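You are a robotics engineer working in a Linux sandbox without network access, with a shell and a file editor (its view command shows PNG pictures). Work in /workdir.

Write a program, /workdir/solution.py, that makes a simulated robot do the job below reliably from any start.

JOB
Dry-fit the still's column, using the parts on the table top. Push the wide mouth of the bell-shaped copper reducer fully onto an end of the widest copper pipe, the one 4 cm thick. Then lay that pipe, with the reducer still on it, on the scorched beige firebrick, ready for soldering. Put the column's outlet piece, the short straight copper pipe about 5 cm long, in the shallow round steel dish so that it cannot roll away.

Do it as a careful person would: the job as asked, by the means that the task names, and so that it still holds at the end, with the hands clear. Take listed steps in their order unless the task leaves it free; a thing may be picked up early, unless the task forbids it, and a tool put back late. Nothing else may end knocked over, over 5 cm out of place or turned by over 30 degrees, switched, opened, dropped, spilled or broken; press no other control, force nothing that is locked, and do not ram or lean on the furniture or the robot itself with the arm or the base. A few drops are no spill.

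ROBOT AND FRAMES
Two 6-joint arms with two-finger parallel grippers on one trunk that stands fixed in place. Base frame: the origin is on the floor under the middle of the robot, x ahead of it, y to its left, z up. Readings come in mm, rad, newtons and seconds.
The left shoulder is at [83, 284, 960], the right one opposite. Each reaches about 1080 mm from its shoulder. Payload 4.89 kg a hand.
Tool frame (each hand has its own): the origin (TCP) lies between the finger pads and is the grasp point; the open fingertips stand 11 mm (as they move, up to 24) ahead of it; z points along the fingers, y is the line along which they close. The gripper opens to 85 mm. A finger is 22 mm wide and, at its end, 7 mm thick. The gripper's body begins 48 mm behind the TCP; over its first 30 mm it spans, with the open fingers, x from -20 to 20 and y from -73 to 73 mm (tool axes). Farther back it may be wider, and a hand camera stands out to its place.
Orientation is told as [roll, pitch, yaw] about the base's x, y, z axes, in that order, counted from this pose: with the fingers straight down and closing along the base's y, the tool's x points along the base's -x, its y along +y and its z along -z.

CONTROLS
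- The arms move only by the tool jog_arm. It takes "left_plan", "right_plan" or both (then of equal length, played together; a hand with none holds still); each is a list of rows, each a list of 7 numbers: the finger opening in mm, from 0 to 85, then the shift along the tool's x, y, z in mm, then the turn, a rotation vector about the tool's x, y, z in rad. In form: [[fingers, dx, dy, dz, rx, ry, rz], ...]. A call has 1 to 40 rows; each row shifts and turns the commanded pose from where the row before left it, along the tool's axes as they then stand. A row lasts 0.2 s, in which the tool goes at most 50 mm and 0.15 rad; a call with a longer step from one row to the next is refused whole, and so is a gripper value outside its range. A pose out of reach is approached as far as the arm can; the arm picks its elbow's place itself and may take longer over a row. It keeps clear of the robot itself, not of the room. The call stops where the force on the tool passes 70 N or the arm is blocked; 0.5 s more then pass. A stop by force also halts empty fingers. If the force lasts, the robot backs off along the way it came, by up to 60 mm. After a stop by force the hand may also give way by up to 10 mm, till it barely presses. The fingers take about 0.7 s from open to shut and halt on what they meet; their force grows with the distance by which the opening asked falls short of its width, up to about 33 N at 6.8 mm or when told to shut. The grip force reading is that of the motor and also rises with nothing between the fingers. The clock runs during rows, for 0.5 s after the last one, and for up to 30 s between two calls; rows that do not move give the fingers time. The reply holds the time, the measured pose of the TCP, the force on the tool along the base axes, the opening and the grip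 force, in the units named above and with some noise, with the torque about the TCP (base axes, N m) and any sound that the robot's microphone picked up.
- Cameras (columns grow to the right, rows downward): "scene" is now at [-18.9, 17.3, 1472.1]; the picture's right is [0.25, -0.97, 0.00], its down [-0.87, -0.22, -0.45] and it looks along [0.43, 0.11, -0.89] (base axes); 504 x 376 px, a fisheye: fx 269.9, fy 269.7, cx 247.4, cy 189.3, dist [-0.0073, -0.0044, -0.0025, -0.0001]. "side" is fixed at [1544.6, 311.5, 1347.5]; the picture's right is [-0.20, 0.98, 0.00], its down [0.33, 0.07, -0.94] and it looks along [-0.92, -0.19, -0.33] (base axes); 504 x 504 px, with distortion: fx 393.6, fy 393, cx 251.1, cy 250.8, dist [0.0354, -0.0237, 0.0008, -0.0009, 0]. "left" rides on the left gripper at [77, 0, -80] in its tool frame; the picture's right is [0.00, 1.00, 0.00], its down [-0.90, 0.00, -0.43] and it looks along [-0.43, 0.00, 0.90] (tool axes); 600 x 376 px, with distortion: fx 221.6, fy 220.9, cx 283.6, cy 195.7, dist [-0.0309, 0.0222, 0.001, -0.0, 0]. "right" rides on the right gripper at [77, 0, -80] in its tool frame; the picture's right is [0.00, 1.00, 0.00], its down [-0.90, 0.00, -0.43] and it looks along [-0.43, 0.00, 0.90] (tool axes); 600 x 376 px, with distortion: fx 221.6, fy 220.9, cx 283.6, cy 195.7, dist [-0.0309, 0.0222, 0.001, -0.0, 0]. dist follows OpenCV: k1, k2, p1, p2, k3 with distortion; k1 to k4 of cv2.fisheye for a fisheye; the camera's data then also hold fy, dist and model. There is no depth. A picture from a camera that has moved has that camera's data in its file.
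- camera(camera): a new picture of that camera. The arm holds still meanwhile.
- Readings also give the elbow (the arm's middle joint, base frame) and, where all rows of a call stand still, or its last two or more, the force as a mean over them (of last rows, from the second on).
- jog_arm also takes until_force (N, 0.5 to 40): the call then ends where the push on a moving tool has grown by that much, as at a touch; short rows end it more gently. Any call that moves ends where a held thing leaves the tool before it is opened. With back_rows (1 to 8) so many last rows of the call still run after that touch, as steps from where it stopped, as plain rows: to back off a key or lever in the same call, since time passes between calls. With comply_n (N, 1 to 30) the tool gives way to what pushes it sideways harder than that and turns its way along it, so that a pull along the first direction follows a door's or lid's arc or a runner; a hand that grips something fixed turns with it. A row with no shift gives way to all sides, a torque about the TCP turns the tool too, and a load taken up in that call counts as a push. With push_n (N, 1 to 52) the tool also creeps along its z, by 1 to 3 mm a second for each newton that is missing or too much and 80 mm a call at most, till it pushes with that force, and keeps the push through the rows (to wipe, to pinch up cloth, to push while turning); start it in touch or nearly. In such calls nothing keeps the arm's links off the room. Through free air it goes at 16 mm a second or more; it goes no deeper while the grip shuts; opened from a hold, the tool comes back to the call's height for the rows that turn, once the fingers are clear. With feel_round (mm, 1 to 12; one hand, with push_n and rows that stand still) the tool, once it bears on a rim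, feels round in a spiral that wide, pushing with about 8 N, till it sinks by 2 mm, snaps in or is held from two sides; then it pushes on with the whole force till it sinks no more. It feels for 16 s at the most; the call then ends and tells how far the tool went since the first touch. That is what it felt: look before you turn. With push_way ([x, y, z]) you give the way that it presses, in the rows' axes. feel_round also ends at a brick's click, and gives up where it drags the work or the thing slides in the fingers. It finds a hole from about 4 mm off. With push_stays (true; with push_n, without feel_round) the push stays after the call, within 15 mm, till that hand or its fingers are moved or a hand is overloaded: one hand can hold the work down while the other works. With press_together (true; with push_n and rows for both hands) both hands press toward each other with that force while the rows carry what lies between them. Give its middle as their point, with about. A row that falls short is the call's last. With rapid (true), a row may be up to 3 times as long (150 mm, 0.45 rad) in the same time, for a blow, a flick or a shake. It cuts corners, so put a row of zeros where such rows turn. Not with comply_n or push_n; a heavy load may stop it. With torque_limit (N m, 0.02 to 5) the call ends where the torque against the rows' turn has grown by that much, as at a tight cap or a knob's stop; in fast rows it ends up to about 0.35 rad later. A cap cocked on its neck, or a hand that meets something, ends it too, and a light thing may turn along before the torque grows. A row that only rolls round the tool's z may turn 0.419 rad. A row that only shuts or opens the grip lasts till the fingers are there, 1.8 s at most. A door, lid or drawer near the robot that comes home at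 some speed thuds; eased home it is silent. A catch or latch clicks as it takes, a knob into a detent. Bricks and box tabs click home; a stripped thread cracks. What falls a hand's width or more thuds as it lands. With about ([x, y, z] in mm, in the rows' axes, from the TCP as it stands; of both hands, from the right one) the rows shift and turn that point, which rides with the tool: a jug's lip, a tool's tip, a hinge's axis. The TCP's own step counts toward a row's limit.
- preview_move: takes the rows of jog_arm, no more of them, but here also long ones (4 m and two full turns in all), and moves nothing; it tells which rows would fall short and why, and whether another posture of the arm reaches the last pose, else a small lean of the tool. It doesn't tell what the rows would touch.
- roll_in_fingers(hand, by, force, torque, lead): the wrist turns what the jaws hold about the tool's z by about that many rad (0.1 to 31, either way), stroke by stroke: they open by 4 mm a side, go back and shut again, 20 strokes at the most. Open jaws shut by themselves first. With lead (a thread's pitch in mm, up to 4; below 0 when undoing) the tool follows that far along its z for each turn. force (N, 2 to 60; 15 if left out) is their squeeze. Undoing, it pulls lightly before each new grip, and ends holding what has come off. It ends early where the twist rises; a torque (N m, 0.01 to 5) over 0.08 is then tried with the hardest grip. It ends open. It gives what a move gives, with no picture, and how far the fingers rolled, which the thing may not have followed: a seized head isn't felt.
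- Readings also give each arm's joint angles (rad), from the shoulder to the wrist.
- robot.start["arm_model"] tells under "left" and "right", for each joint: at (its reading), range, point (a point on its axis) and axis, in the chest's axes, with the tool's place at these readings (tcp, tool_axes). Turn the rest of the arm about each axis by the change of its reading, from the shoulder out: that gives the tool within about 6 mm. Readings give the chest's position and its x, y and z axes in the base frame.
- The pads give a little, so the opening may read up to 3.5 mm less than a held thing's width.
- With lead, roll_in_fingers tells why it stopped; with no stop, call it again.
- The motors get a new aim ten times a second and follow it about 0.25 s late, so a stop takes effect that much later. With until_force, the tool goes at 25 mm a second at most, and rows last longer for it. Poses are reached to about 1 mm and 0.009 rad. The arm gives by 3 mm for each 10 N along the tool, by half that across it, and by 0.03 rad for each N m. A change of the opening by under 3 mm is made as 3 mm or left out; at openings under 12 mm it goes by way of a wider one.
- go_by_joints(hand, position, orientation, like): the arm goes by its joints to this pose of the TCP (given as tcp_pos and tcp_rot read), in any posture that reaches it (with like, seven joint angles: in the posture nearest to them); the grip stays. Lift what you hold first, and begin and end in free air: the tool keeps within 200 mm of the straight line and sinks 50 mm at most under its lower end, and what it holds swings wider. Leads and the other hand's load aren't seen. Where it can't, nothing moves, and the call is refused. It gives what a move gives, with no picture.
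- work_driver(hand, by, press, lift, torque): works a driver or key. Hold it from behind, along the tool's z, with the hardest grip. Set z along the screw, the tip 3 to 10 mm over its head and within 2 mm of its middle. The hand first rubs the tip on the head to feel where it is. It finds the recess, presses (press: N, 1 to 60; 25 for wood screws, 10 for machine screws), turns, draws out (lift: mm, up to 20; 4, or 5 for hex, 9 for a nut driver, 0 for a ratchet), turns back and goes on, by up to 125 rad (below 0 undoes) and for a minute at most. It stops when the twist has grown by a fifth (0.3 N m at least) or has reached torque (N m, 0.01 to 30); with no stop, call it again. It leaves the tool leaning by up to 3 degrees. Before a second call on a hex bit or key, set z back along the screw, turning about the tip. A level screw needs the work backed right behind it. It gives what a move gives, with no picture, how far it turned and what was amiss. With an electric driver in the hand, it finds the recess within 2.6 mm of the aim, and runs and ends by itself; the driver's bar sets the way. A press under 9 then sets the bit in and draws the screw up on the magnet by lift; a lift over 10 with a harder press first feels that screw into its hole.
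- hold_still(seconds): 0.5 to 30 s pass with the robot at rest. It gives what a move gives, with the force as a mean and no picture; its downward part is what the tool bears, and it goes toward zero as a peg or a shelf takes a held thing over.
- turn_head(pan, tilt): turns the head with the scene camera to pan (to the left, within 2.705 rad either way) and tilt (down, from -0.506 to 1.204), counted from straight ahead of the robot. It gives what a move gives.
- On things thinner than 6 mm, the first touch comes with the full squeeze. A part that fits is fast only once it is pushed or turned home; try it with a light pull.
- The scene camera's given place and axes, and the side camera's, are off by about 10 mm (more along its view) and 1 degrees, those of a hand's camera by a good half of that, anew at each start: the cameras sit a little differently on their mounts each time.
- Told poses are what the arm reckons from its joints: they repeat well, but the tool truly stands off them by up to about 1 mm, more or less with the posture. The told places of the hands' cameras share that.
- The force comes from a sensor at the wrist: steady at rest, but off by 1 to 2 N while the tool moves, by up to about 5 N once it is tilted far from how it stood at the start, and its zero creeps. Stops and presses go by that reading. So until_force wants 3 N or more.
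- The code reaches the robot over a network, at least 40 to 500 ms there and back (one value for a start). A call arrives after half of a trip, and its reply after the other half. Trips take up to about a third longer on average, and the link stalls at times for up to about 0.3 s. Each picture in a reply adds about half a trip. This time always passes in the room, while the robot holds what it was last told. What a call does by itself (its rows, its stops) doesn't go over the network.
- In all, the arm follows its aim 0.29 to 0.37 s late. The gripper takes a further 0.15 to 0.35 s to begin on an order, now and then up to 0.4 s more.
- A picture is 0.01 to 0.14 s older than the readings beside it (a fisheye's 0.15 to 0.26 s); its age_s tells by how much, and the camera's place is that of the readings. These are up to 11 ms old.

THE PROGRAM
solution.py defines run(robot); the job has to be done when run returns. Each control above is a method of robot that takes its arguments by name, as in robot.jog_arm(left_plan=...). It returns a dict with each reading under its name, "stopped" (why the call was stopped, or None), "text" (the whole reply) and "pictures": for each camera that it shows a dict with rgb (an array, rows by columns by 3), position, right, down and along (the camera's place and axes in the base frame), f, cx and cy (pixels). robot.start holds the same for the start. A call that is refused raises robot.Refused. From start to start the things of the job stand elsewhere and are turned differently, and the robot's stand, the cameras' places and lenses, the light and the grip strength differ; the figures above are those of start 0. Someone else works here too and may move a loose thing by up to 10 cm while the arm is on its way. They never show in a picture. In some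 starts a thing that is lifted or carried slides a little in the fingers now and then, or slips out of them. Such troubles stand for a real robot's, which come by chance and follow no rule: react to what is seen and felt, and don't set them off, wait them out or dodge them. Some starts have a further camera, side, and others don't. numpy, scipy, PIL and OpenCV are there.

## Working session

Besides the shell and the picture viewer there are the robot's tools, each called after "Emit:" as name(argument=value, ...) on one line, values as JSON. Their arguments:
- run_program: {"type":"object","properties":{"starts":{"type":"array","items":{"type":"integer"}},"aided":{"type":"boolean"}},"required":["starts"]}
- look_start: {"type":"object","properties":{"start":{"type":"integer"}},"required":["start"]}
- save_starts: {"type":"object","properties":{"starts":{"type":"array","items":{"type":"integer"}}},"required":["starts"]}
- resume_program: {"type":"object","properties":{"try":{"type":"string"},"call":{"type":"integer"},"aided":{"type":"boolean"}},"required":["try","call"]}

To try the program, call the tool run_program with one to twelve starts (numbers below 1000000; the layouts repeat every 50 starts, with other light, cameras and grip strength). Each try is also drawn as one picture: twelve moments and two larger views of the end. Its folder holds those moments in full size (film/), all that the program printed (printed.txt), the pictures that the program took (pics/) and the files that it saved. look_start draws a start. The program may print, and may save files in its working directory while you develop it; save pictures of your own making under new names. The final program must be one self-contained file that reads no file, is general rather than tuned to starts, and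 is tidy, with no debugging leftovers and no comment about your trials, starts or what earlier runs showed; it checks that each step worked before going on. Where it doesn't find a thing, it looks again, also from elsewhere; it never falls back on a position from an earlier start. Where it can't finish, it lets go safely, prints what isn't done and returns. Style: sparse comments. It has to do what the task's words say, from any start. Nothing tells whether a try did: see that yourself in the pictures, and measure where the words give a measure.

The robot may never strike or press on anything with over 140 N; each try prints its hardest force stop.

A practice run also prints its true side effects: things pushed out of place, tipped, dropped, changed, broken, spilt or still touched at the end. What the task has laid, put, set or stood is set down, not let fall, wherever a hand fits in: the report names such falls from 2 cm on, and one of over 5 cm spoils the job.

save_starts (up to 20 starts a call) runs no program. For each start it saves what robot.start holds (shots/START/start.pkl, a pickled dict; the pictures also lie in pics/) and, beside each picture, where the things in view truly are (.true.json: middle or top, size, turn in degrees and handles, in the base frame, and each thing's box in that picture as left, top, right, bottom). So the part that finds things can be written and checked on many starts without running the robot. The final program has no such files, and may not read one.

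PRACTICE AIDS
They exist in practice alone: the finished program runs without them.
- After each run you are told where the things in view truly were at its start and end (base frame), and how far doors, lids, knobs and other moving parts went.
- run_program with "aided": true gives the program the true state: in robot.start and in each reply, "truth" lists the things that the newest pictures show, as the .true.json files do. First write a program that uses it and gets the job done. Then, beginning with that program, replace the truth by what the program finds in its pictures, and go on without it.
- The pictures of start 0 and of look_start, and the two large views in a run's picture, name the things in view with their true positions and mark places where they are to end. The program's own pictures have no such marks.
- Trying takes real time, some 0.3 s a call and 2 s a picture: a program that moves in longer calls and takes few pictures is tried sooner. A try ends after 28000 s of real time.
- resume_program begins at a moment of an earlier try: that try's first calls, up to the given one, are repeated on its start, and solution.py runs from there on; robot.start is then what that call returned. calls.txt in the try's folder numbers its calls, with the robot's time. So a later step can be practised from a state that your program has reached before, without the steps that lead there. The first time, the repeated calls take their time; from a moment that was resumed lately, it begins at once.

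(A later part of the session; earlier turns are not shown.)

```bash
cd /workdir && ls && cat build.sh && wc -l src/*.py && cat src/d_job.py
```

```text
build.sh
caltruth.py
core.py
dat.py
ex1.py
ex2.py
ex3.py
ex4.py
ex5.py
ex6.py
ex7.py
ex8.py
fing.py
fing2.py
fing3.py
kinds.py
lib0.py
lib1.py
mont.py
pics
pp.py
recs.py
runs
shapes.py
shots
solution.py
src
start0
sub.py
summ.py
t1.py
t10.py
t11.py
t12.py
t13.py
t2.py
t3.py
t4.py
t5.py
t6.py
t7.py
t8.py
t9.py
tmp
vis.py
#!/bin/bash
cd /workdir
cat src/a_vision.py src/b_things.py src/c_arms.py src/d_job.py > core.py
if [ "$1" = final ]; then cp core.py solution.py; else cat core.py src/z_dev.py $1 > solution.py; fi
python3 -c "import core"
  303 src/a_vision.py
  236 src/b_things.py
  213 src/c_arms.py
  573 src/d_job.py
   74 src/z_dev.py
 1399 total


# ---------------------------------------------------------------- the job

OVERVIEW, CRUISE = 190., 170.       # a free hand's TCP over the table
CLEARANCE = 58.                     # a load's underside over the table
PIPE_LEAN, REDUCER_LEAN = 0.26, 0.12
HOOK = np.radians(18)
GIVE, HOLDER_GIVE = 0.66, 0.38      # mm for each newton between the hands: both arms together, the held pipe alone


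def nearest_way(pose, yaw):
    return pose if np.cos(pose[3] - yaw) >= 0 else turned_round(pose)


def distance_to_axis(point, pose, reach):
    offset, axis = point - pose[:3], axis_of(pose)
    return np.linalg.norm(offset - np.clip(offset @ axis, -reach, reach) * axis)


class Job:
    def __init__(self, robot):
        self.body = Body(robot)
        self.pipe, self.reducer, self.column = Pipe(), Reducer(), Column()
        self.outlet, self.brick, self.dish = Outlet(), Brick(), Dish()
        self.top = min(arm.position[2] for arm in self.body.arms)
        self.table = self.top - CRUISE
        self.origins = {}
        self.joined = False
        self.laid = set()
        self.holder = self.fitter = self.station = None

    # ---- finding things

    def sweep(self, xs, z):
        """Pictures from both free hands, row by row."""
        shots = {arm: [] for arm in self.body.arms if not arm.load}
        for arm in shots:
            self.rise(arm)
            arm.opening = 85.
        for row, x in enumerate(xs):
            for y in (150, -150)[::1 if row % 2 else -1]:
                self.body.jog({arm: arm.rows_to(np.array([x, 300 * arm.side + y, z]), upright(0), 45) for arm in shots})
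                for arm in shots:
                    shots[arm].append(arm.shoot())
        return shots

    @staticmethod
    def room_views(shots):
        return [arm.room_view(shot) for arm in shots for shot in shots[arm]]

    def survey(self):
        shots = self.sweep([480, 660], self.top)
        for arm in shots:
            arm.calibrate(shots[arm])
        self.table = table_height(self.room_views(shots), 600, self.top - 100)
        drop = min(self.table + OVERVIEW - self.top, 0)
        if self.body.jog({arm: arm.rows_to(arm.position + drop * UP, upright(0), 5) for arm in shots}, until_force=10):
            self.table = self.top - CRUISE
            raise Trouble('the table is higher than it looked')
        for arm, more in self.sweep([780, 600], self.table + OVERVIEW).items():
            shots[arm] += more
            arm.calibrate(shots[arm])
        views = self.room_views(shots)
        self.table = table_height(views, self.table - 30, self.table + 31)
        for thing in (self.pipe, self.reducer, self.outlet, self.brick, self.dish):
            thing.pose, *thing.leads = [pose for _, pose in thing.search(views, self.table)[:5]]

    def arm_for(self, thing):
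        return self.body.left if thing.pose[1] > 0 else self.body.right

    def facing(self, arm, thing, pose):
        """The hand's yaw for looking at a thing and for grasping it."""
        if abs(pose[4]) > 1:
            return arm.yaw() if arm.load else arm.heading(pose[:3])
        if thing is self.reducer:
            return arm.workable(pose[:3], pose[3] + np.pi)
        if thing is self.outlet:
            return nearest_way(pose, arm.heading(pose[:3]))[3]
        return nearest_way(pose, arm.yaw() if arm.load else -arm.side * np.pi / 4)[3]

    def inspect(self, arm, thing, pose, stands):
        self.make_way(arm, pose)
        yaw = self.facing(arm, thing, pose)
        centre, level = pose[:3], upright(yaw)
        if thing is self.column:
            centre = shifted(pose, 20)[:3] - 20 * direction(yaw)
        elif thing is self.outlet and self.dish.overhangs(pose):
            centre = centre + 55 * unit(self.dish.offset(pose))
        near_side = 1 if (arm.position - centre) @ level[:, 1] > 0 else -1
        views = []
        for ahead, aside, height in stands:
            axes = arm.placing(np.r_[centre, yaw + np.pi - arm.hold[3], 0])[1] if arm.load else level
            self.travel(arm, arm.drawn_in(centre + level @ [-ahead, near_side * aside, -height], axes), axes)
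            views.append(arm.look())
        return views

    def guesses(self, arm, thing):
        """Where a thing may be: where it seemed to be, then around there, then anywhere on the table."""
        last = thing.pose.copy()
        if thing.fell:
            last[2], last[4] = self.table + thing.rests[0][0], 0
            arm.grip(thing.width + 16)
            self.rise(arm)
            arm.opening = 85.
        else:
            yield last
        lifts = (0, 14, 32) if thing.width else (0,)
        if arm.serves(last):
            height = thing.stands[-1][2] if arm.load else self.table + CRUISE - last[2]
            around = [(ahead, aside, height) for ahead, aside in ((-60, 90), (120, 90), (120, -90), (-60, -90))]
            views = self.inspect(arm, thing, last, around)
            yield from [pose for _, pose in thing.search(views, self.table, last[:2] - 260, last[:2] + 260, lifts)[:2]]
        if not arm.load:
            yield from thing.leads
            views = self.room_views(self.sweep([450, 600, 780], self.table + OVERVIEW))
            yield from [pose for _, pose in thing.search(views, self.table, lifts=lifts)[:4]]

    def locate(self, arm, thing):
        """Finds a thing anew from close by."""
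        for guess in self.guesses(arm, thing):
            for _ in range(3):
                if not arm.serves(guess):
                    break
                views = self.inspect(arm, thing, guess, thing.stands)
                certainty, pose = thing.settle(views, guess, self.table)
                if certainty < thing.sure:
                    lifts = (0, max(guess[2] - self.table - thing.rests[0][0], 0))
                    certainty, pose = thing.search(views, self.table, guess[:2] - 140, guess[:2] + 140, lifts)[0]
                if certainty < 0.7 * thing.sure:
                    break
                aimed = np.linalg.norm(pose[:3] - guess[:3]) < 25
                guess = pose
                if aimed and certainty >= thing.sure:
                    thing.pose, thing.leads, thing.fell = pose, [], False
                    return
        raise Trouble(f'the {thing.name} was not found')

    @staticmethod
    def still_there(arm, thing):
        views = [arm.look()]
        pose = refine(views, thing.held, thing.pose, np.array(thing.spread) / 2, (1,), np.array([2, 2, 2, 0.05, 0.05]))
        if isinstance(thing, Pipe) and thing.has_slid(views, pose):
            return False
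        return match(views, thing.held, pose)[0] > 0.24 and np.linalg.norm(pose[:3] - thing.pose[:3]) < 6

    # ---- moving things

    def safe_height(self, arm):
        if not arm.load:
            return self.table + CRUISE
        return self.table + CLEARANCE + arm.load.width / 2 + arm.position[2] - arm.load_pose()[2]

    def rise(self, arm):
        """Goes up to a safe height; a load that hangs askew is brought level."""
        position, axes, climb_by = arm.position, arm.axes, self.safe_height(arm) - arm.position[2]
        askew = arm.load and 0.08 < abs(arm.load_pose()[4]) < 1
        if askew:
            position, axes = arm.placing(arm.load_pose() * [1, 1, 1, 1, 0])
        elif climb_by > 90:
            arm.shift(70 * UP, 20)
        if askew or climb_by > 8:
            arm.move(arm.drawn_in(position + max(climb_by, 0) * UP, axes), axes)

    def travel(self, arm, position, axes, within=10.):
        """Goes to a pose, by way of a safe height if it is far."""
        turn = Rot.from_matrix(arm.axes.T @ axes).magnitude()
        if np.linalg.norm((position - arm.position)[:2]) > (10 if arm.load else 190) or turn > 0.6:
            self.rise(arm)
            if position[2] < self.safe_height(arm) - 8:
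                arm.move(arm.drawn_in(np.r_[position[:2], self.safe_height(arm)], axes), axes)
        arm.move(position, axes, within)

    def carry(self, arm, pose, within=10.):
        self.travel(arm, *arm.placing(pose), within)

    def park(self, arm, aside=430):
        place = np.array([540, aside * arm.side, self.table + OVERVIEW])
        if not arm.load and np.linalg.norm(arm.position - place) > 15:
            self.travel(arm, place, upright(0))

    def make_way(self, arm, pose):
        """Takes the other hand and its load away from a pose at which this one has to work."""
        other, way = arm.other, arm.other.side
        aside = way * pose[1] + 330
        if not other.load:
            self.park(other, max(aside, 430))
        elif way * other.position[1] > aside - 50:
            return
        elif other is self.holder:
            self.hold_pipe_end_at(self.station[0], way * max(way * self.station[1], aside - 160))
        else:
            held = other.load_pose()
            self.carry(other, np.r_[held[0], way * aside, held[2:]])

    def grasp_for(self, arm, thing):
        """The hand's position and axes for taking a thing, with the pads' ends clear of what it lies on."""
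        pose = thing.pose
        yaw = self.facing(arm, thing, pose)
        if thing is self.reducer and pose[4] < -1:
            position, lean = pose[:3] - 6 * UP, -0.5
        elif thing is self.reducer:
            position, lean = shifted(pose, 17)[:3] + 2 * UP, pose[4] - REDUCER_LEAN
        elif thing is self.outlet:
            position, lean = pose[:3] + (fingertip(thing.width) - 5.3) * UP, 0
        elif thing is self.pipe:
            position, lean = shifted(pose, thing.balance)[:3] + 5 * UP, -PIPE_LEAN - pose[4]
        else:
            position, lean = shifted(pose, thing.balance)[:3] + 4 * UP, -nearest_way(pose, yaw)[4]
        return position, arm.leaned_in(position + 45 * UP, upright(yaw, lean))

    def pick(self, arm, thing):
        for room, side in ((16, 0), (16, 0), (12, 1), (9, 0), (9, -1)):
            self.locate(arm, thing)
            if thing is self.outlet and (side or self.dish.overhangs(thing.pose)):
                if self.take_by_ends(arm, side or 1):
                    return
                continue
            if thing.either_way:
                thing.pose = nearest_way(thing.pose, self.facing(arm, thing, thing.pose))
            position, axes = self.grasp_for(arm, thing)
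            arm.opening = thing.width + room
            if isinstance(thing, Pipe) and self.hemmed_in(thing, thing.balance):
                self.swing_clear(arm, thing)
                continue
            self.travel(arm, position + 45 * UP, axes, 1.5)
            if not self.still_there(arm, thing):
                continue
            if not arm.feel_to(position, 5) and self.still_there(arm, thing) and self.lift(arm, thing):
                return
            arm.shift(55 * UP, 15)
        raise Trouble(f'the {thing.name} could not be picked up')

    def take_by_ends(self, arm, side):
        """Takes the short pipe when something lies along it, slanting in from one side (1: away from the dish)."""
        thing, opening = self.outlet, 2 * OUTLET_HALF + 14
        away = direction(thing.pose[3] + np.pi / 2)
        away *= side * np.copysign(1, away @ self.dish.offset(thing.pose))
        yaw = nearest_way(pose_of(thing.pose[:3], away), arm.heading(thing.pose[:3]))[3]
        axes = upright(yaw, 0.4 * direction(yaw) @ away)
        position = thing.pose[:3] + 5 * away - fingertip(2 * OUTLET_HALF) * axes[:, 2]
        arm.opening = opening
        self.travel(arm, position - 50 * axes[:, 2], axes, 1.5)
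        if not arm.feel_to(position, 5):
            arm.grip(0)
            if abs(arm.gap - 2 * OUTLET_HALF) < 3:
                self.origins[thing] = thing.pose
                arm.take(thing)
            else:
                arm.grip(opening)
        arm.shift(-50 * axes[:, 2])
        return arm.load is thing

    def hemmed_in(self, pipe, along):
        """Whether the brick stands where a finger would take the pipe."""
        point, axes = shifted(pipe.pose, along)[:3], frame(axis_of(pipe.pose), UP)
        fingers = point + grid((-12, 12), (-PIPE_R - 20, PIPE_R + 20), [0]) @ axes.T
        low = point[2] - 16 < self.brick.pose[2] + BRICK_HALF[2]
        return low and min(self.brick.distance(finger) for finger in fingers) < 1

    def swing_clear(self, arm, pipe):
        """Takes a pipe that lies against the brick by a part that sticks out, and swings it away."""
        places = [s for s in range(-144, 145, 6) if not self.hemmed_in(pipe, s)]
        if not places:
            raise Trouble(f'the firebrick leaves no room to take the {pipe.name}')
        along = min(places, key=lambda s: abs(s - pipe.balance))
        position = shifted(pipe.pose, along)[:3] + 4 * UP
        pivot = shifted(pipe.pose, np.copysign(PIPE_HALF, pipe.balance - along))[:3]
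        swing = np.cross(UP, position - pivot)
        turn = Rot.from_rotvec(np.copysign(0.2, swing @ (pipe.pose[:3] - self.brick.pose[:3])) * UP)
        self.travel(arm, position + 45 * UP, upright(self.facing(arm, pipe, pipe.pose)), 1.5)
        if not arm.feel_to(position, 5):
            arm.grip(0)
            arm.shift(2 * UP)
            arm.move(pivot + turn.apply(arm.position - pivot), turn.as_matrix() @ arm.axes, step=5)
            arm.shift(-2 * UP)
            arm.grip(pipe.width + 16)
            pipe.pose = pose_of(pivot + turn.apply(pipe.pose[:3] - pivot), turn.apply(axis_of(pipe.pose)))
        arm.shift(55 * UP, 15)

    def lift(self, arm, thing):
        """Shuts the fingers and lifts; lets go again unless the thing is held, and held near its balance."""
        opening, position = arm.opening, arm.position
        arm.rest()
        twist = arm.read('ft_torque')
        arm.grip(0)
        if abs(arm.gap - thing.width + 0.5) < 3:
            self.origins[thing] = thing.pose
            arm.take(thing)
            arm.shift(10 * UP, 5)
            arm.rest()
            if not thing.heavy or abs((arm.read('ft_torque') - twist) @ arm.axes[:, 1]) < 0.2:
                self.rise(arm)
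                if not thing.heavy or arm.holds_level():
                    return True
            arm.feel_to(position, 5)
            arm.let_go(fell=True)
        arm.grip(opening)
        return False

    def set_down(self, arm, pose):
        """Lowers the load until what is under it bears it, then lets go and withdraws."""
        thing = arm.load
        self.carry(arm, pose + np.r_[14 * UP, 0, 0], 3)
        borne = arm.rest()[2]
        lowest = arm.position - 36 * UP
        for _ in range(2):
            if not arm.feel_to(lowest, 3.5):
                raise Trouble(f'nothing took the weight of the {thing.name}')
            if thing.heavy or arm.load_pose()[2] < pose[2] + 3:
                break
        for _ in range(10):
            if not thing.heavy or arm.rest()[2] - borne > 0.6 * thing.weight:
                break
            arm.shift(-1.5 * UP)
        arm.let_go()
        arm.grip(arm.gap + 16)
        arm.shift(60 * UP, 15)

    def put_back(self, arm):
        if arm.load:
            self.make_way(arm, self.origins[arm.load])
            self.set_down(arm, self.origins[arm.load])

    # ---- the joint

    def finger_room(self, arm, thing, other):
        position, axes = self.grasp_for(arm, thing)
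        fingers = [position + way * (thing.width / 2 + 14) * axes[:, 1] for way in (-1, 1)]
        return min(distance_to_axis(finger, other.pose, other.reach) for finger in fingers) - other.width / 2

    def hold_pipe_end_at(self, x, y):
        end = np.array([x, y, self.table + CLEARANCE + PIPE_R, self.fitter.side * np.pi / 2, 0])
        self.carry(self.holder, shifted(end, -PIPE_HALF), 4)

    def take_pipe(self):
        self.pick(self.holder, self.pipe)
        under = self.origins[self.pipe][2] - PIPE_R
        if abs(under - self.table) < 5:
            self.table = under

    def take_reducer(self):
        self.pick(self.fitter, self.reducer)
        if self.origins[self.reducer][4] < -1:
            self.tip_over()

    def tip_over(self):
        """Lays a reducer that stood on its mouth on its side."""
        arm, pose = self.fitter, self.origins[self.reducer]
        arm.move(np.r_[pose[:2], self.table + 60], upright(arm.yaw(), 0.5))
        arm.feel_to(arm.position - 45 * UP, 3.5)
        arm.let_go(fell=True)
        arm.grip(self.reducer.width + 20)
        arm.shift(60 * UP, 15)

    def bring_mouth(self, mouth, out, within=10.):
        self.fitter.move(*self.fitter.placing(pose_of(mouth + REDUCER_HALF * out, -out)), within)

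    def find_pipe_end(self, views):
        """The middle of the held pipe's free end, and the way out of it."""
        pose = self.holder.load_pose()
        axes, end = frame(axis_of(pose), UP), shifted(pose, PIPE_HALF)[:3]

        def ends(errors):
            middles = pose[:3] + errors[:, 3:] @ axes[:, 1:].T
            return pose_of(end + errors[:, :3] @ axes.T, end + errors[:, :3] @ axes.T - middles)

        def merit(errors, level):
            return match(views, PIPE_END, ends(errors), level) - 0.01 * ((errors[:, 3:] / 2.5) ** 2).sum(1)

        errors = grid(range(-20, 21, 2), range(-12, 13, 2), range(-26, 27, 2), [0], [0])
        error = errors[np.argmax(merit(errors, 2))]
        for level, spread in ((2, 1.5), (1, 0.8), (0, 0.5)):
            error = climb(lambda tried: merit(tried, level), error, spread * np.array([1, 1, 1, 2, 2]))
        found = ends(error[None])[0]
        if match(views, PIPE_END, found)[0] < 0.28:
            self.put_back(self.holder)
            raise Trouble('the end of the held pipe was not found')
        self.pipe.pose = shifted(found, -PIPE_HALF)
        self.holder.take(self.pipe)
        return found[:3], axis_of(found)

    def line_up(self):
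        """Shows the reducer to the pipe's end from both sides and from straight ahead, and measures both."""
        holder, fitter = self.holder, self.fitter
        for arm in (holder, fitter):
            if not arm.see_load(arm.shoot()) or arm.hold[2] > 14:
                self.put_back(arm)
                raise Trouble(f'the {arm.name} hand had a poor hold')
        pose = holder.load_pose()
        end, out = shifted(pose, PIPE_HALF)[:3], axis_of(pose)
        across = unit(np.cross(out, UP))
        across *= np.sign((fitter.position - end) @ across)
        self.carry(fitter, pose_of(end + (50 + REDUCER_HALF) * out + 35 * across + 8 * UP, -out))
        views = [fitter.look()]
        self.bring_mouth(end + 50 * out - 35 * across + 8 * UP, out)
        views.append(fitter.look())
        end, out = self.find_pipe_end(views)
        self.bring_mouth(end + 32 * out, out)
        shot = fitter.shoot()
        if not fitter.see_load(shot):
            raise Trouble('the reducer was not seen in the fingers')
        return self.find_pipe_end(views + [fitter.room_view(shot)] * 2)

    def depth(self, end, out):
        return (end - shifted(self.fitter.load_pose(), REDUCER_HALF)[:3]) @ out

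    def hook_on(self, end, out, side):
        """Starts the mouth on the pipe: slanted, one lip past the rim and drawn against it, then swung straight."""
        arm = self.fitter
        across = side * unit(np.cross(out, UP))
        swing = HOOK * np.cross(across, out)
        slant = Rot.from_rotvec(swing)
        for depth in (-12, -1):
            mouth = end - PIPE_R * across + slant.apply((PIPE_R - 6) * across - depth * out)
            self.bring_mouth(mouth, slant.apply(out), 1.2)
        free, mouth = arm.rest(), shifted(arm.hold, REDUCER_HALF)[:3]
        arm.press(4, -out, [STILL] * 7, mouth)
        arm.press(4, -out, [[*across @ arm.axes * 10 / 14, 0, 0, 0]] * 14 + [STILL] * 4, mouth)
        arm.press(5, -out, [[*across @ arm.axes * -3 / 16, *-swing @ arm.axes / 16]] * 16 + [STILL] * 6, mouth)
        if self.depth(end, out) > 6:
            arm.press(8, -out, [STILL] * 10)
        return self.depth(end, out) - HOLDER_GIVE * (arm.force - free) @ out > 6

    def easing(self, out, joint, free, untwisted):
        """Rows that give way to the sideways force and the bending at the joint, which would make it bind."""
        arm = self.fitter
        force = arm.force - free
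        bending = arm.read('ft_torque') - untwisted - np.cross(arm.axes @ joint / 1000, force)
        sideways = np.eye(3) - np.outer(out, out)
        shift, turn = 0.4 * sideways @ force.clip(-5, 5), 0.05 * sideways @ bending.clip(-0.7, 0.7)
        return [[*shift @ arm.axes / 4, *turn @ arm.axes / 4]] * 4 + [STILL] * 5

    def push_home(self, end, out, free, untwisted):
        """Pushes harder step by step until the joint snaps, then tries it with a light pull."""
        arm = self.fitter
        joint = shifted(arm.hold, REDUCER_HALF - SOCKET / 2)[:3]
        for force in (10, 16, 23, 23, 23, 24, 26, 29):
            arm.press(force, -out, self.easing(out, joint, free, untwisted), joint)
            pushed = (arm.force - free) @ out
            depth = self.depth(end, out) - HOLDER_GIVE * pushed
            if self.body.snapped or (force > 20 and not SOCKET / 2 < depth < SOCKET + 8):
                break
        home = self.body.snapped or (pushed > 25 and depth > SOCKET - 3)
        pulled = -pushed
        for _ in range(3):
            if pulled < 4:
                arm.shift(GIVE * (5.5 - pulled) * out, 3)
                pulled = (free - arm.rest()) @ out
        arm.shift(-GIVE * max(pulled, 0) * out, 2)
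        return home and pulled > 3

    def fit_reducer(self):
        holder, fitter = self.holder, self.fitter
        self.hold_pipe_end_at(*self.station)
        for side, lift in ((1, 0), (-1, 0), (1, 2.5), (-1, -2.5)):
            end, out = self.line_up()
            free, untwisted = fitter.rest(), fitter.read('ft_torque')
            self.body.snapped = False
            try:
                if self.hook_on(end + lift * UP, out, side * fitter.side):
                    self.joined = self.push_home(end, out, free, untwisted)
            finally:
                if fitter.load and not self.joined:
                    fitter.shift(max(self.depth(end, out) + 25, 0) * out, 4)
            if self.joined:
                holder.load, self.origins[self.column] = self.column, self.origins[self.pipe]
                fitter.let_go()
                fitter.grip(self.reducer.width + 18)
                fitter.shift(30 * out + 65 * UP, 15)
                return
        for arm in (fitter, holder):
            self.put_back(arm)
        raise Trouble('the reducer would not go onto the pipe')

    # ---- the three steps

    def join(self):
        if self.holder is None:
            self.holder = self.arm_for(self.brick)
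            self.fitter = self.holder.other
            y = self.reducer.pose[1] - 170 * self.fitter.side
            self.station = min(self.pipe.pose[0], 720), np.clip(y, -90, 90)
        while not (self.holder.load and self.fitter.load):
            crowded = not (self.holder.load or self.fitter.load) and (
                self.finger_room(self.holder, self.pipe, self.reducer)
                < min(15, self.finger_room(self.fitter, self.reducer, self.pipe)))
            if self.holder.load or crowded:
                self.take_reducer()
            else:
                self.take_pipe()
        self.fit_reducer()

    def lay_column(self):
        arm = self.holder
        if self.column not in self.laid:
            if not arm.load:
                self.pick(arm, self.column)
            arm.look()
            self.locate(arm, self.brick)
            target = shifted(nearest_way(self.brick.pose, arm.load_pose()[3]), 3)
            self.set_down(arm, target + np.r_[(BRICK_HALF[2] + PIPE_R) * UP, 0, 0])
            self.laid.add(self.column)
        self.locate(arm, self.column)
        brick = self.brick.pose
        along, across, height = (self.column.pose[:3] - brick[:3]) @ frame(axis_of(brick), UP)
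        tipped = abs(self.column.pose[4]) > 0.06
        if tipped or abs(along) > 45 or abs(across) > 32 or abs(height - BRICK_HALF[2] - PIPE_R) > 8:
            self.laid.remove(self.column)
            raise Trouble('the pipe does not lie well on the firebrick')

    def stow_outlet(self):
        arm = self.arm_for(self.dish)
        if self.outlet not in self.laid and not arm.load:
            try:
                self.pick(arm, self.outlet)
            except Trouble:
                if self.outlet.fell or not self.dish.holds(self.outlet.pose):
                    raise
        if arm.load:
            self.locate(arm, self.dish)
            self.set_down(arm, np.r_[self.dish.pose[:3] + (DISH_FLOOR + OUTLET_R) * UP, arm.load_pose()[3], 0])
            self.laid.add(self.outlet)
        self.locate(arm, self.outlet)
        if not self.dish.holds(self.outlet.pose):
            self.laid.discard(self.outlet)
            raise Trouble('the short pipe does not lie in the dish')

    # ---- running

    def free_hands(self):
        for arm in self.body.arms:
            try:
                self.put_back(arm)
            except Trouble:
                if arm.load:
                    self.retry(lambda: arm.feel_to(np.r_[arm.position[:2], self.table], 4), 1)
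                    arm.load = None
                    self.retry(lambda: arm.grip(min(arm.gap + 20, 85)), 1)
            self.retry(lambda: self.park(arm), 2)

    @staticmethod
    def retry(step, tries):
        """Runs a step until it works; returns what went wrong last, if it never did."""
        reason = None
        for _ in range(tries):
            try:
                step()
                return None
            except (Trouble, ValueError) as trouble:
                reason = str(trouble)
        return reason

    def run(self):
        steps = (('push the reducer onto the wide pipe', self.join),
                 ('lay the pipe with the reducer on the firebrick', self.lay_column),
                 ('put the short pipe in the dish', self.stow_outlet))
        blind = self.retry(self.survey, 2)
        undone = []
        for words, step in steps:
            if blind or (step == self.lay_column and not self.joined):
                reason = blind or 'the reducer is not on the pipe'
            else:
                reason = self.retry(step, 6)
            if reason:
                undone.append(f'Not done: {words} ({reason}).')
                self.free_hands()
        self.free_hands()
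        print('\n'.join(undone) or 'Done.')


def run(robot):
    Job(robot).run()
```

```bash
cd /workdir && cat src/b_things.py
```

```text
# ---------------------------------------------------------------- the things of the job

PIPE_R, PIPE_HALF = 20.65, 154.5
REDUCER_R, REDUCER_HALF, SOCKET = 22.1, 34., 27.5
OUTLET_R, OUTLET_HALF = 7.5, 23.2
BRICK_HALF = (114.3, 57.1, 16.)
DISH_R, DISH_HALF, DISH_FLOOR = 74., 21., -7.
SEATED = PIPE_HALF + REDUCER_HALF - SOCKET

PIPE_END = Turned(2, [(-70, PIPE_R, 0, PIPE_R, 1)], [(0, PIPE_R, 1, 2)])
PIPE_STRETCH = Turned(14, [(-50, PIPE_R, 50, PIPE_R, 1)])
LOW, HIGH = np.array([300, -720]), np.array([1020, 720])


def turned(spacing, parts):
    return Turned(spacing, *(sum(lists, []) for lists in zip(*parts)))


class Thing:
    """What a thing looks like, how to search for it and look at it, and where it was last seen."""

    sure = 0.22
    rests = ()          # (height of the middle, rise) in which it can lie
    stands = ()         # (ahead, aside, height) of the TCP for close views
    step, yaws, level, descent = 5, (0,), 2, (2, 1)
    spread = (3, 3, 2, 0.1, 0.05)
    width = reach = weight = 0.
    either_way = True

    def __init__(self, name, outline, parts, coarse, fine):
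        self.name = name
        self.fine, self.coarse = outline(fine, parts), outline(coarse, parts)
        self.parts = [outline(fine, [part]) for part in parts]
        self.pose, self.leads, self.fell = None, [], False

    @property
    def heavy(self):
        """Whether the wrist can feel its weight."""
        return self.weight > 2

    def certainty(self, views, pose):
        """Low unless every part of the outline is seen."""
        return (match(views, self.fine, pose)[0] + min(match(views, part, pose)[0] for part in self.parts)) / 2

    def coppery(self, views, pose):
        """A small bonus for copper things where the colour bears them out."""
        points = pose[:3] + np.linspace(-self.reach, self.reach, 9)[:, None] * axis_of(pose)
        colours = np.concatenate([view.colours(points) for view in views] + [np.zeros((1, 3))])
        return np.clip(np.median((colours[:, 0] - colours[:, 2]) / (colours.sum(1) + 30)), 0, 0.13) if self.width else 0

    def settle(self, views, pose, table, levels=(2, 1, 0)):
        lowest = table + min(height for height, _ in self.rests) - 2
        pose = refine(views, self.fine, pose, self.spread, levels, np.array([np.inf, np.inf, 8, np.inf, 0.15]), lowest)
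        return self.certainty(views, pose), pose

    def promising(self, views, places):
        """The places around which the views show the most edges."""
        total, count = np.zeros((2, len(places)))
        for view in views:
            density = np.sqrt(blur((view.field(1)[..., :2] ** 2).sum(2), 7))
            u, v = np.clip(view.project(places), 0, np.array(density.shape[::-1]) - 1).astype(int).T
            free = view.free[v, u] * view.covers(places, 0)
            total += density[v, u] * free
            count += free
        return places[np.argsort(-total / (count + 0.5))[:max(4000, len(places) // 5)]]

    def complete(self, _views, seed):
        return seed

    def search(self, views, table, low=LOW, high=HIGH, lifts=(0,)):
        """Candidates (certainty, pose), best first, for the thing lying within a box."""
        xy = grid(*(np.arange(a, b, self.step) for a, b in zip(low, high)))
        seeds = []
        for height, rise in self.rests:
            for lift in lifts:
                places = self.promising(views, np.c_[xy, np.full(len(xy), table + lift + height)])
                yaws = self.yaws if abs(rise) < 1 else [0]
                seeds += [np.c_[places, np.tile([np.radians(yaw), rise], (len(places), 1))] for yaw in yaws]
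        seeds = np.concatenate(seeds)
        seeds = seeds[np.argsort(-match(views, self.coarse, seeds, self.level))[:5000]]
        found = []
        while len(seeds) and len(found) < 14:
            found.append(self.settle(views, self.complete(views, seeds[0]), table, self.descent))
            apart = np.linalg.norm(seeds[:, :3] - seeds[0, :3], axis=1) > 0.5 * self.coarse.size
            seeds = seeds[apart | (axis_of(seeds) @ axis_of(seeds[0]) < 0.8)]
        distinct = []
        for certainty, pose in sorted(found, key=lambda one: -one[0] - self.coppery(views, one[1])):
            if all(np.linalg.norm(pose[:3] - other[:3]) > 25 for _, other in distinct):
                distinct.append((certainty, pose))
        return distinct

    def hull(self, pose):
        r = self.width / 2 + 3
        ring = direction(np.arange(12) * np.pi / 6)[:, [2, 0, 1]] * r
        rings = np.concatenate([ring + [s, 0, 0] for s in np.linspace(-self.reach, self.reach, 24)])
        return pose[:3] + rings @ frame(axis_of(pose), UP + 1e-6).T


class Pipe(Thing):
    rests = ((PIPE_R, 0),)
    stands = ((-35, 60, 130), (90, -50, 130), (0, 0, 110))
    yaws = range(0, 180, 6)
    spread = (3, 3, 2, 0.02, 0.015)
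    width, reach, weight = 2 * PIPE_R, PIPE_HALF, 4.4
    balance = 13.       # where to grasp it, between its balance points without the reducer and with it
    held = Turned(4, [(-120, PIPE_R, 120, PIPE_R, 1)])

    def __init__(self, name='wide pipe', length=PIPE_HALF, far_end=([], [(PIPE_HALF, PIPE_R, 1, 1.5)])):
        sides = [(-PIPE_HALF, PIPE_R, length, PIPE_R, 0.6)]
        super().__init__(name, turned, [(sides, []), ([], [(-PIPE_HALF, PIPE_R, -1, 1.5)]), far_end], 14, 4)
        self.coarse = PIPE_STRETCH

    def complete(self, views, seed):
        """Slides the whole outline along a stretch of pipe."""
        seed = refine(views, self.coarse, seed, (3, 3, 3, 0.05, 0.05), (2, 1), np.array([30, 30, 8, 1, 0.15]))
        poses = np.array([shifted(way, s) for way in (seed, turned_round(seed)) for s in range(-150, 151, 3)])
        return poses[np.argmax(match(views, self.fine, poses, 2))]

    def has_slid(self, views, pose):
        """Whether the outline fits better farther along, which the sides alone would not show."""
        slides = np.arange(-110, 111, 2)
        fits = match(views, self.fine, np.array([shifted(pose, s) for s in slides]))
        return fits.max() > fits[np.abs(slides) <= 8].max() + 0.025


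class Reducer(Thing):
    """Its axis points out of the wide mouth."""

    sides = [(2.5, REDUCER_R, REDUCER_HALF, REDUCER_R, 1), (-17.5, 9.2, 0.5, 20, 1), (-34, 8.8, -17.5, 8.8, 1)]
    rims = [(REDUCER_HALF, 21.1, 1, 1), (2.5, REDUCER_R, -1, 0.6), (-34, 8.8, -1, 1)]
    sure = 0.27
    rests = ((20.5, 0.35), (REDUCER_R, 0), (REDUCER_HALF, -np.pi / 2))
    stands = ((20, 45, 90), (20, -45, 90), (10, 0, 70))
    yaws = range(0, 360, 15)
    spread = (3, 3, 2, 0.15, 0.1)
    width, reach, weight = 2 * REDUCER_R, REDUCER_HALF, 0.8
    either_way = False
    held = Turned(2, [(2.5, REDUCER_R, REDUCER_HALF, REDUCER_R, 0.5)],
                  [(REDUCER_HALF, REDUCER_R, 1, 1), (REDUCER_HALF, PIPE_R, 1, 1), (2.5, REDUCER_R, -1, 1)])

    def __init__(self):
        parts = [(self.sides[:1], self.rims[1:2]), ([], self.rims[:1]), (self.sides[1:], self.rims[2:])]
        super().__init__('reducer', turned, parts, 12, 3)


class Column(Pipe):
    """The wide pipe with the reducer on the end that its axis points to."""

    stands = ((-45, 60, 140), (150, -50, 140), (50, 0, 120))
    reach, weight = SEATED + REDUCER_HALF, 5.2
    balance = 25.
    either_way = False

    def __init__(self):
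        sides = [(SEATED - s0, r0, SEATED - s1, r1, 1.5) for s0, r0, s1, r1, _ in Reducer.sides]
        rims = [(SEATED - s, r, -facing, 1) for s, r, facing, _ in Reducer.rims[1:]]
        super().__init__('pipe with the reducer', PIPE_HALF - SOCKET, (sides, rims))


class Outlet(Thing):
    sure = 0.18
    rests = ((OUTLET_R, 0),)
    stands = ((20, 45, 85), (20, -45, 85), (10, 0, 75))
    step, yaws, level, descent = 4, range(0, 180, 12), 1, (1, 1)
    spread = (3, 3, 1.5, 0.1, 0.02)
    width, reach, weight = 2 * OUTLET_R, OUTLET_HALF, 0.2
    held = Turned(2, [(-OUTLET_HALF, OUTLET_R, OUTLET_HALF, OUTLET_R, 1)],
                  [(OUTLET_HALF * way, OUTLET_R, way, 1) for way in (-1, 1)])

    def __init__(self):
        r, half = OUTLET_R, OUTLET_HALF
        # Sides that run on beyond the ends belong to a longer pipe.
        sides = [(-half, r, half, r, 1)] + [(way * (half + 6), r, way * (half + 26), r, -1) for way in (-1, 1)]
        parts = [(sides, []), ([], [(half, r - 0.4, 1, 1)]), ([], [(-half, r - 0.4, -1, 1)])]
        super().__init__('short pipe', turned, parts, 10, 3)
        self.shading = Turned(4, [(-0.8 * half, inner, 0.8 * half, inner, 1) for inner in np.arange(0.7, r + 1, 1.4)])

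    def complete(self, views, seed):
        """Tries the places close around, since the mirror image in the sheet matches the rough outline too."""
        offsets = grid(range(-6, 7, 3), range(-14, 15, 2), [0], (-0.12, 0, 0.12), [0])
        offsets[:, :3] = offsets[:, :3] @ frame(axis_of(seed), UP).T
        poses = seed + offsets
        return poses[np.argmax(match(views, self.fine, poses) + match(views, self.shading, poses, 0))]

    def certainty(self, views, pose):
        """Its shading too has to run straight along it, which tells it from an elbow."""
        ends = (1.6 * match(views, end, pose)[0] for end in self.parts[1:])
        return min(match(views, self.fine, pose)[0], match(views, self.shading, pose, 0)[0], *ends)


class Dish(Thing):
    rests = ((DISH_HALF, np.pi / 2),)
    stands = ((15, 30, 62), (15, -30, 62))
    step, spread = 6, (4, 4, 3, 0, 0)

    def __init__(self):
        super().__init__('dish', turned, [([], [(DISH_HALF, DISH_R, 1, 1), (DISH_FLOOR, 57, 1, 0.4)])], 20, 6)

    def offset(self, pose):
        return (pose - self.pose)[:3] * [1, 1, 0]

    def holds(self, pose):
        return np.linalg.norm(self.offset(pose)) < 55 and abs(pose[2] - self.pose[2] - DISH_FLOOR - OUTLET_R) < 8

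    def overhangs(self, pose):
        return 60 < np.linalg.norm(self.offset(pose)) < DISH_R + 12

    def promising(self, _views, places):
        return places


class Brick(Thing):
    rests = ((BRICK_HALF[2], 0),)
    stands = ((60, 95, 70), (-50, 95, 70), (20, -25, 70))
    step, yaws, level = 10, range(0, 180, 6), 3
    spread = (5, 5, 3, 0.04, 0)

    def __init__(self):
        a, b, c, d = grid((-1, 1), (-1, 1), [1]) * BRICK_HALF
        parts = [[(a, c)], [(b, d)], [(a, b), (c, d)]]
        super().__init__('firebrick', lambda spacing, some: Wire(spacing, sum(some, [])), parts, 28, 6)

    def distance(self, point):
        """How far a point lies outside the brick, seen from above."""
        local = (point - self.pose[:3]) @ frame(axis_of(self.pose), UP)
        return np.linalg.norm(np.maximum(np.abs(local) - BRICK_HALF, 0)[:2])

    def settle(self, views, pose, table, levels=(2, 1, 0)):
        """Starts from the best place along its length, since the long edges fit all along."""
        poses = np.array([shifted(pose, s) for s in range(-120, 121, 4)])
        return super().settle(views, poses[np.argmax(match(views, self.fine, poses, 2))], table, levels)

    def promising(self, _views, places):
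        return places
```

```bash
cd /workdir && cat src/c_arms.py; cat tmp/inj6.py
```

```text
# ---------------------------------------------------------------- the robot

WRIST, REACH, WINDING = 242., 895., 2.8
STILL = [0.] * 6


class Body:
    """The robot's controls, with its latest readings."""

    def __init__(self, robot):
        self.robot, self.state = robot, dict(robot.start)
        self.left, self.right = self.arms = Arm(self, 'left', 1), Arm(self, 'right', -1)
        self.snapped = False

    def call(self, control, **arguments):
        try:
            reply = getattr(self.robot, control)(**arguments)
        except self.robot.Refused as refusal:
            raise Trouble(f'{control} was refused: {refusal}') from refusal
        self.state.update(reply)
        heard = ' '.join(line for line in reply['text'].splitlines() if line.startswith('heard'))
        self.snapped = (self.snapped or 'snap' in heard) and 'pop' not in heard
        lost = [arm.let_go(fell=True) for arm in self.arms if arm.has_lost_load(reply.get('stopped') or '')]
        if lost:
            raise Trouble(f'the {lost[0].name} slipped out of the fingers')
        return reply

    def jog(self, plans, **options):
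        """Plays each arm's rows; tells whether an expected touch ended them."""
        length = max(len(rows) for rows in plans.values())
        for first in range(0, length, 40):
            arguments = {f'{arm.name}_plan': [[float(value) for value in (arm.opening, *row)]
                                              for row in (rows + [STILL] * length)[first:min(first + 40, length)]]
                         for arm, rows in plans.items()}
            stop = self.call('jog_arm', **arguments, **options)['stopped']
            if stop and 'until_force' in options and 'as much as was asked' in stop:
                return True
            if stop:
                raise Trouble(stop)
        return False


class Arm:
    def __init__(self, body, name, side):
        self.body, self.name, self.side = body, name, side
        state = body.state
        self.shoulder = np.array(state['chest position']) + state['arm_model'][name]['point'][0]
        picture = state['pictures'][name]
        axes = Rot.from_matrix(np.c_[picture['right'], picture['down'], picture['along']]).as_matrix()
        self.mount = self.told_mount = (picture['position'] - self.position) @ self.axes, self.axes.T @ axes
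        self.opening = 85.
        self.load = self.hold = None

    @property
    def other(self):
        return self.body.left if self is self.body.right else self.body.right

    def read(self, key):
        return np.array(self.body.state[f'{self.name}_{key}'], float)

    @property
    def position(self):
        return self.read('tcp_pos')

    @property
    def axes(self):
        return Rot.from_euler('xyz', self.read('tcp_rot')).as_matrix() @ upright(0)

    @property
    def gap(self):
        return float(self.read('finger_gap'))

    @property
    def force(self):
        return self.read('wrist_force')

    def heading(self, position):
        """The yaw of the hand at which the last joint is in the middle of its range."""
        x, y, _ = position - self.shoulder
        return np.arctan2(y, x) + 0.2 * self.side

    def wound(self, position, yaw):
        middle = self.heading(position)
        return middle + wrap(yaw - middle)

    def workable(self, position, yaw):
        middle = self.heading(position)
        return np.clip(self.wound(position, yaw), middle - WINDING, middle + WINDING)

    def yaw(self, axes=None):
        x, y, _ = (self.axes if axes is None else axes)[:, 1]
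        return np.arctan2(-x, y)

    def serves(self, pose):
        return pose[1] * self.side > -330

    def strain(self, position, axes):
        """How far the wrist would stand beyond its reach."""
        return np.linalg.norm(position - WRIST * axes[:, 2] - self.shoulder) - REACH

    def drawn_in(self, position, axes):
        outward = unit((position - self.shoulder) * [1, 1, 0])
        return position - 1.15 * max(self.strain(position, axes), 0) * outward

    def leaned_in(self, position, axes):
        pivot = np.cross(unit((position - self.shoulder) * [1, 1, 0]), UP)
        for angle in np.arange(0, 0.4, 0.02):
            leaned = Rot.from_rotvec(angle * pivot).as_matrix() @ axes
            if self.strain(position, leaned) <= 0:
                return leaned
        raise Trouble(f'{np.round(position)} is out of reach of the {self.name} arm')

    def rows_to(self, position, axes, step):
        here, facing = self.position, self.axes
        yaws = self.wound(here, self.yaw(facing)), self.wound(position, self.yaw(axes))
        tilts = [Rot.from_euler('z', -yaw) * Rot.from_matrix(a) for yaw, a in zip(yaws, (facing, axes))]
        swing, nod = yaws[1] - yaws[0], (tilts[1] * tilts[0].inv()).as_rotvec()
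        count = int(max(np.linalg.norm(position - here) / step, (abs(swing) + np.linalg.norm(nod)) / 0.11)) + 1
        rows = []
        for t in np.arange(1, count + 1) / count:
            then = (Rot.from_euler('z', yaws[0] + t * swing) * Rot.from_rotvec(t * nod) * tilts[0]).as_matrix()
            rows.append([*(position - here) @ facing / count, *Rot.from_matrix(facing.T @ then).as_rotvec()])
            facing = then
        return rows

    def move(self, position, axes=None, within=10., step=None):
        axes = self.axes if axes is None else axes
        for _ in range(3):
            self.body.jog({self: self.rows_to(position, axes, step or (15 if self.load else 40))})
            miss = max(np.linalg.norm(position - self.position), 150 * Rot.from_matrix(self.axes.T @ axes).magnitude())
            if miss < within:
                return
        if miss > max(within, 4):
            raise Trouble(f'the {self.name} hand fell {miss:.0f} mm short')

    def shift(self, offset, step=10):
        self.body.jog({self: self.rows_to(self.position + offset, self.axes, step)})

    def feel_to(self, position, force):
        """Goes slowly toward a place; tells whether something was met on the way."""
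        return self.body.jog({self: self.rows_to(position, self.axes, 3)}, until_force=force)

    def press(self, force, way, rows, about=None):
        options = {} if about is None else {'about': about.tolist()}
        self.body.jog({self: rows}, push_n=force, push_way=(way @ self.axes).tolist(), **options)

    def grip(self, opening):
        self.opening = opening
        self.body.jog({self: [STILL]})

    def rest(self):
        self.body.jog({self: [STILL] * 2})
        return self.force

    def take(self, thing):
        self.load = thing
        self.hold = pose_of((thing.pose[:3] - self.position) @ self.axes, axis_of(thing.pose) @ self.axes)

    def load_pose(self):
        return pose_of(self.position + self.axes @ self.hold[:3], self.axes @ axis_of(self.hold))

    def placing(self, pose):
        """The hand's position and axes that give its load this pose, with the jaws closing level."""
        axes = frame(axis_of(pose), UP) @ frame(axis_of(self.hold), -UP).T
        return pose[:3] - axes @ self.hold[:3], axes

    def has_lost_load(self, stop):
        return self.load is not None and (self.gap < 4 or ('left the tool' in stop and f'{self.name} hand' in stop))

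    def let_go(self, fell=False):
        thing, self.load = self.load, None
        thing.pose, thing.fell = self.load_pose(), fell
        return thing

    def shoot(self):
        picture = self.body.call('camera', camera=self.name)['pictures'][self.name]
        return *undistort(picture), self.position, self.axes, self.gap

    def room_view(self, shot):
        rgb, lens, position, axes, gap = shot
        hulls = gripper_hulls(gap) + ([self.load.hull(self.hold)] if self.load else [])
        hulls = [position + hull @ axes.T for hull in hulls]
        return View(rgb, lens, position + axes @ self.mount[0], axes @ self.mount[1], hulls)

    def look(self):
        shot = self.shoot()
        if self.load:
            self.see_load(shot)
        return self.room_view(shot)

    def holds_level(self):
        self.see_load(self.shoot())
        return abs(self.load_pose()[4]) < 0.1

    def calibrate(self, shots):
        self.mount = true_mount(View(np.mean([shot[0] for shot in shots], 0), shots[0][1], *self.told_mount))

    def see_load(self, shot):
        """Measures how the load sits between the fingers; tells whether it is held well."""
        views, shape = [View(*shot[:2], *self.mount)], self.load.held
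        lengthwise = [0] if isinstance(self.load, Pipe) else np.arange(-9, 10, 1.5)
        slides = grid(lengthwise, [0], np.arange(-10, 15, 1.5), [0], np.arange(-0.36, 0.37, 0.04))
        poses = self.hold * [1, 0, 1, 1, 1] + slides
        poses[:, 3] = np.pi / 2 * np.round(poses[:, 3] / (np.pi / 2))
        best = poses[np.argmax(match(views, shape, poses))]
        spread = np.array([1. if len(lengthwise) > 1 else 0, 0.7, 1, 0.01, 0.03])
        best = refine(views, shape, best, spread, (1, 0))
        if match(views, shape, best)[0] < 0.2:
            return False
        self.hold = best
        return self.gap > self.load.width - 4


# ---- dev only: the pipe is believed to lie elsewhere along its axis; stops after the joint
_locate = Job.locate; _stl = Job.still_there
PLAN = []
def _loc(self, arm, thing):
    _locate(self, arm, thing)
    if thing is self.pipe and PLAN:
        s, blind = PLAN.pop(0)
        thing.pose = shifted(nearest_way(thing.pose, 0.), s); thing.blind = blind
        say('TROUBLE believed off by', s, 'blind', blind)
    else: thing.blind = False
Job.locate = _loc
Job.still_there = staticmethod(lambda arm, thing: thing.blind or _stl(arm, thing))
def run(robot):
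    job = Job(robot)
    k = int(abs(sum(robot.start['left_joint angles'])) * 1e4) % 2
    PLAN.extend([[(56, 0), (-56, 0), (-25, 0), (56, 1), (-56, 1), (90, 1), (-35, 1)], [(20, 0), (-100, 0), (100, 0), (-90, 1), (40, 1), (-45, 1), (25, 1)]][k])
    try: job.run()
    except Exception: traceback.print_exc(limit=-3)
    pickle.dump(REC, open('rec.pkl', 'wb'))
```

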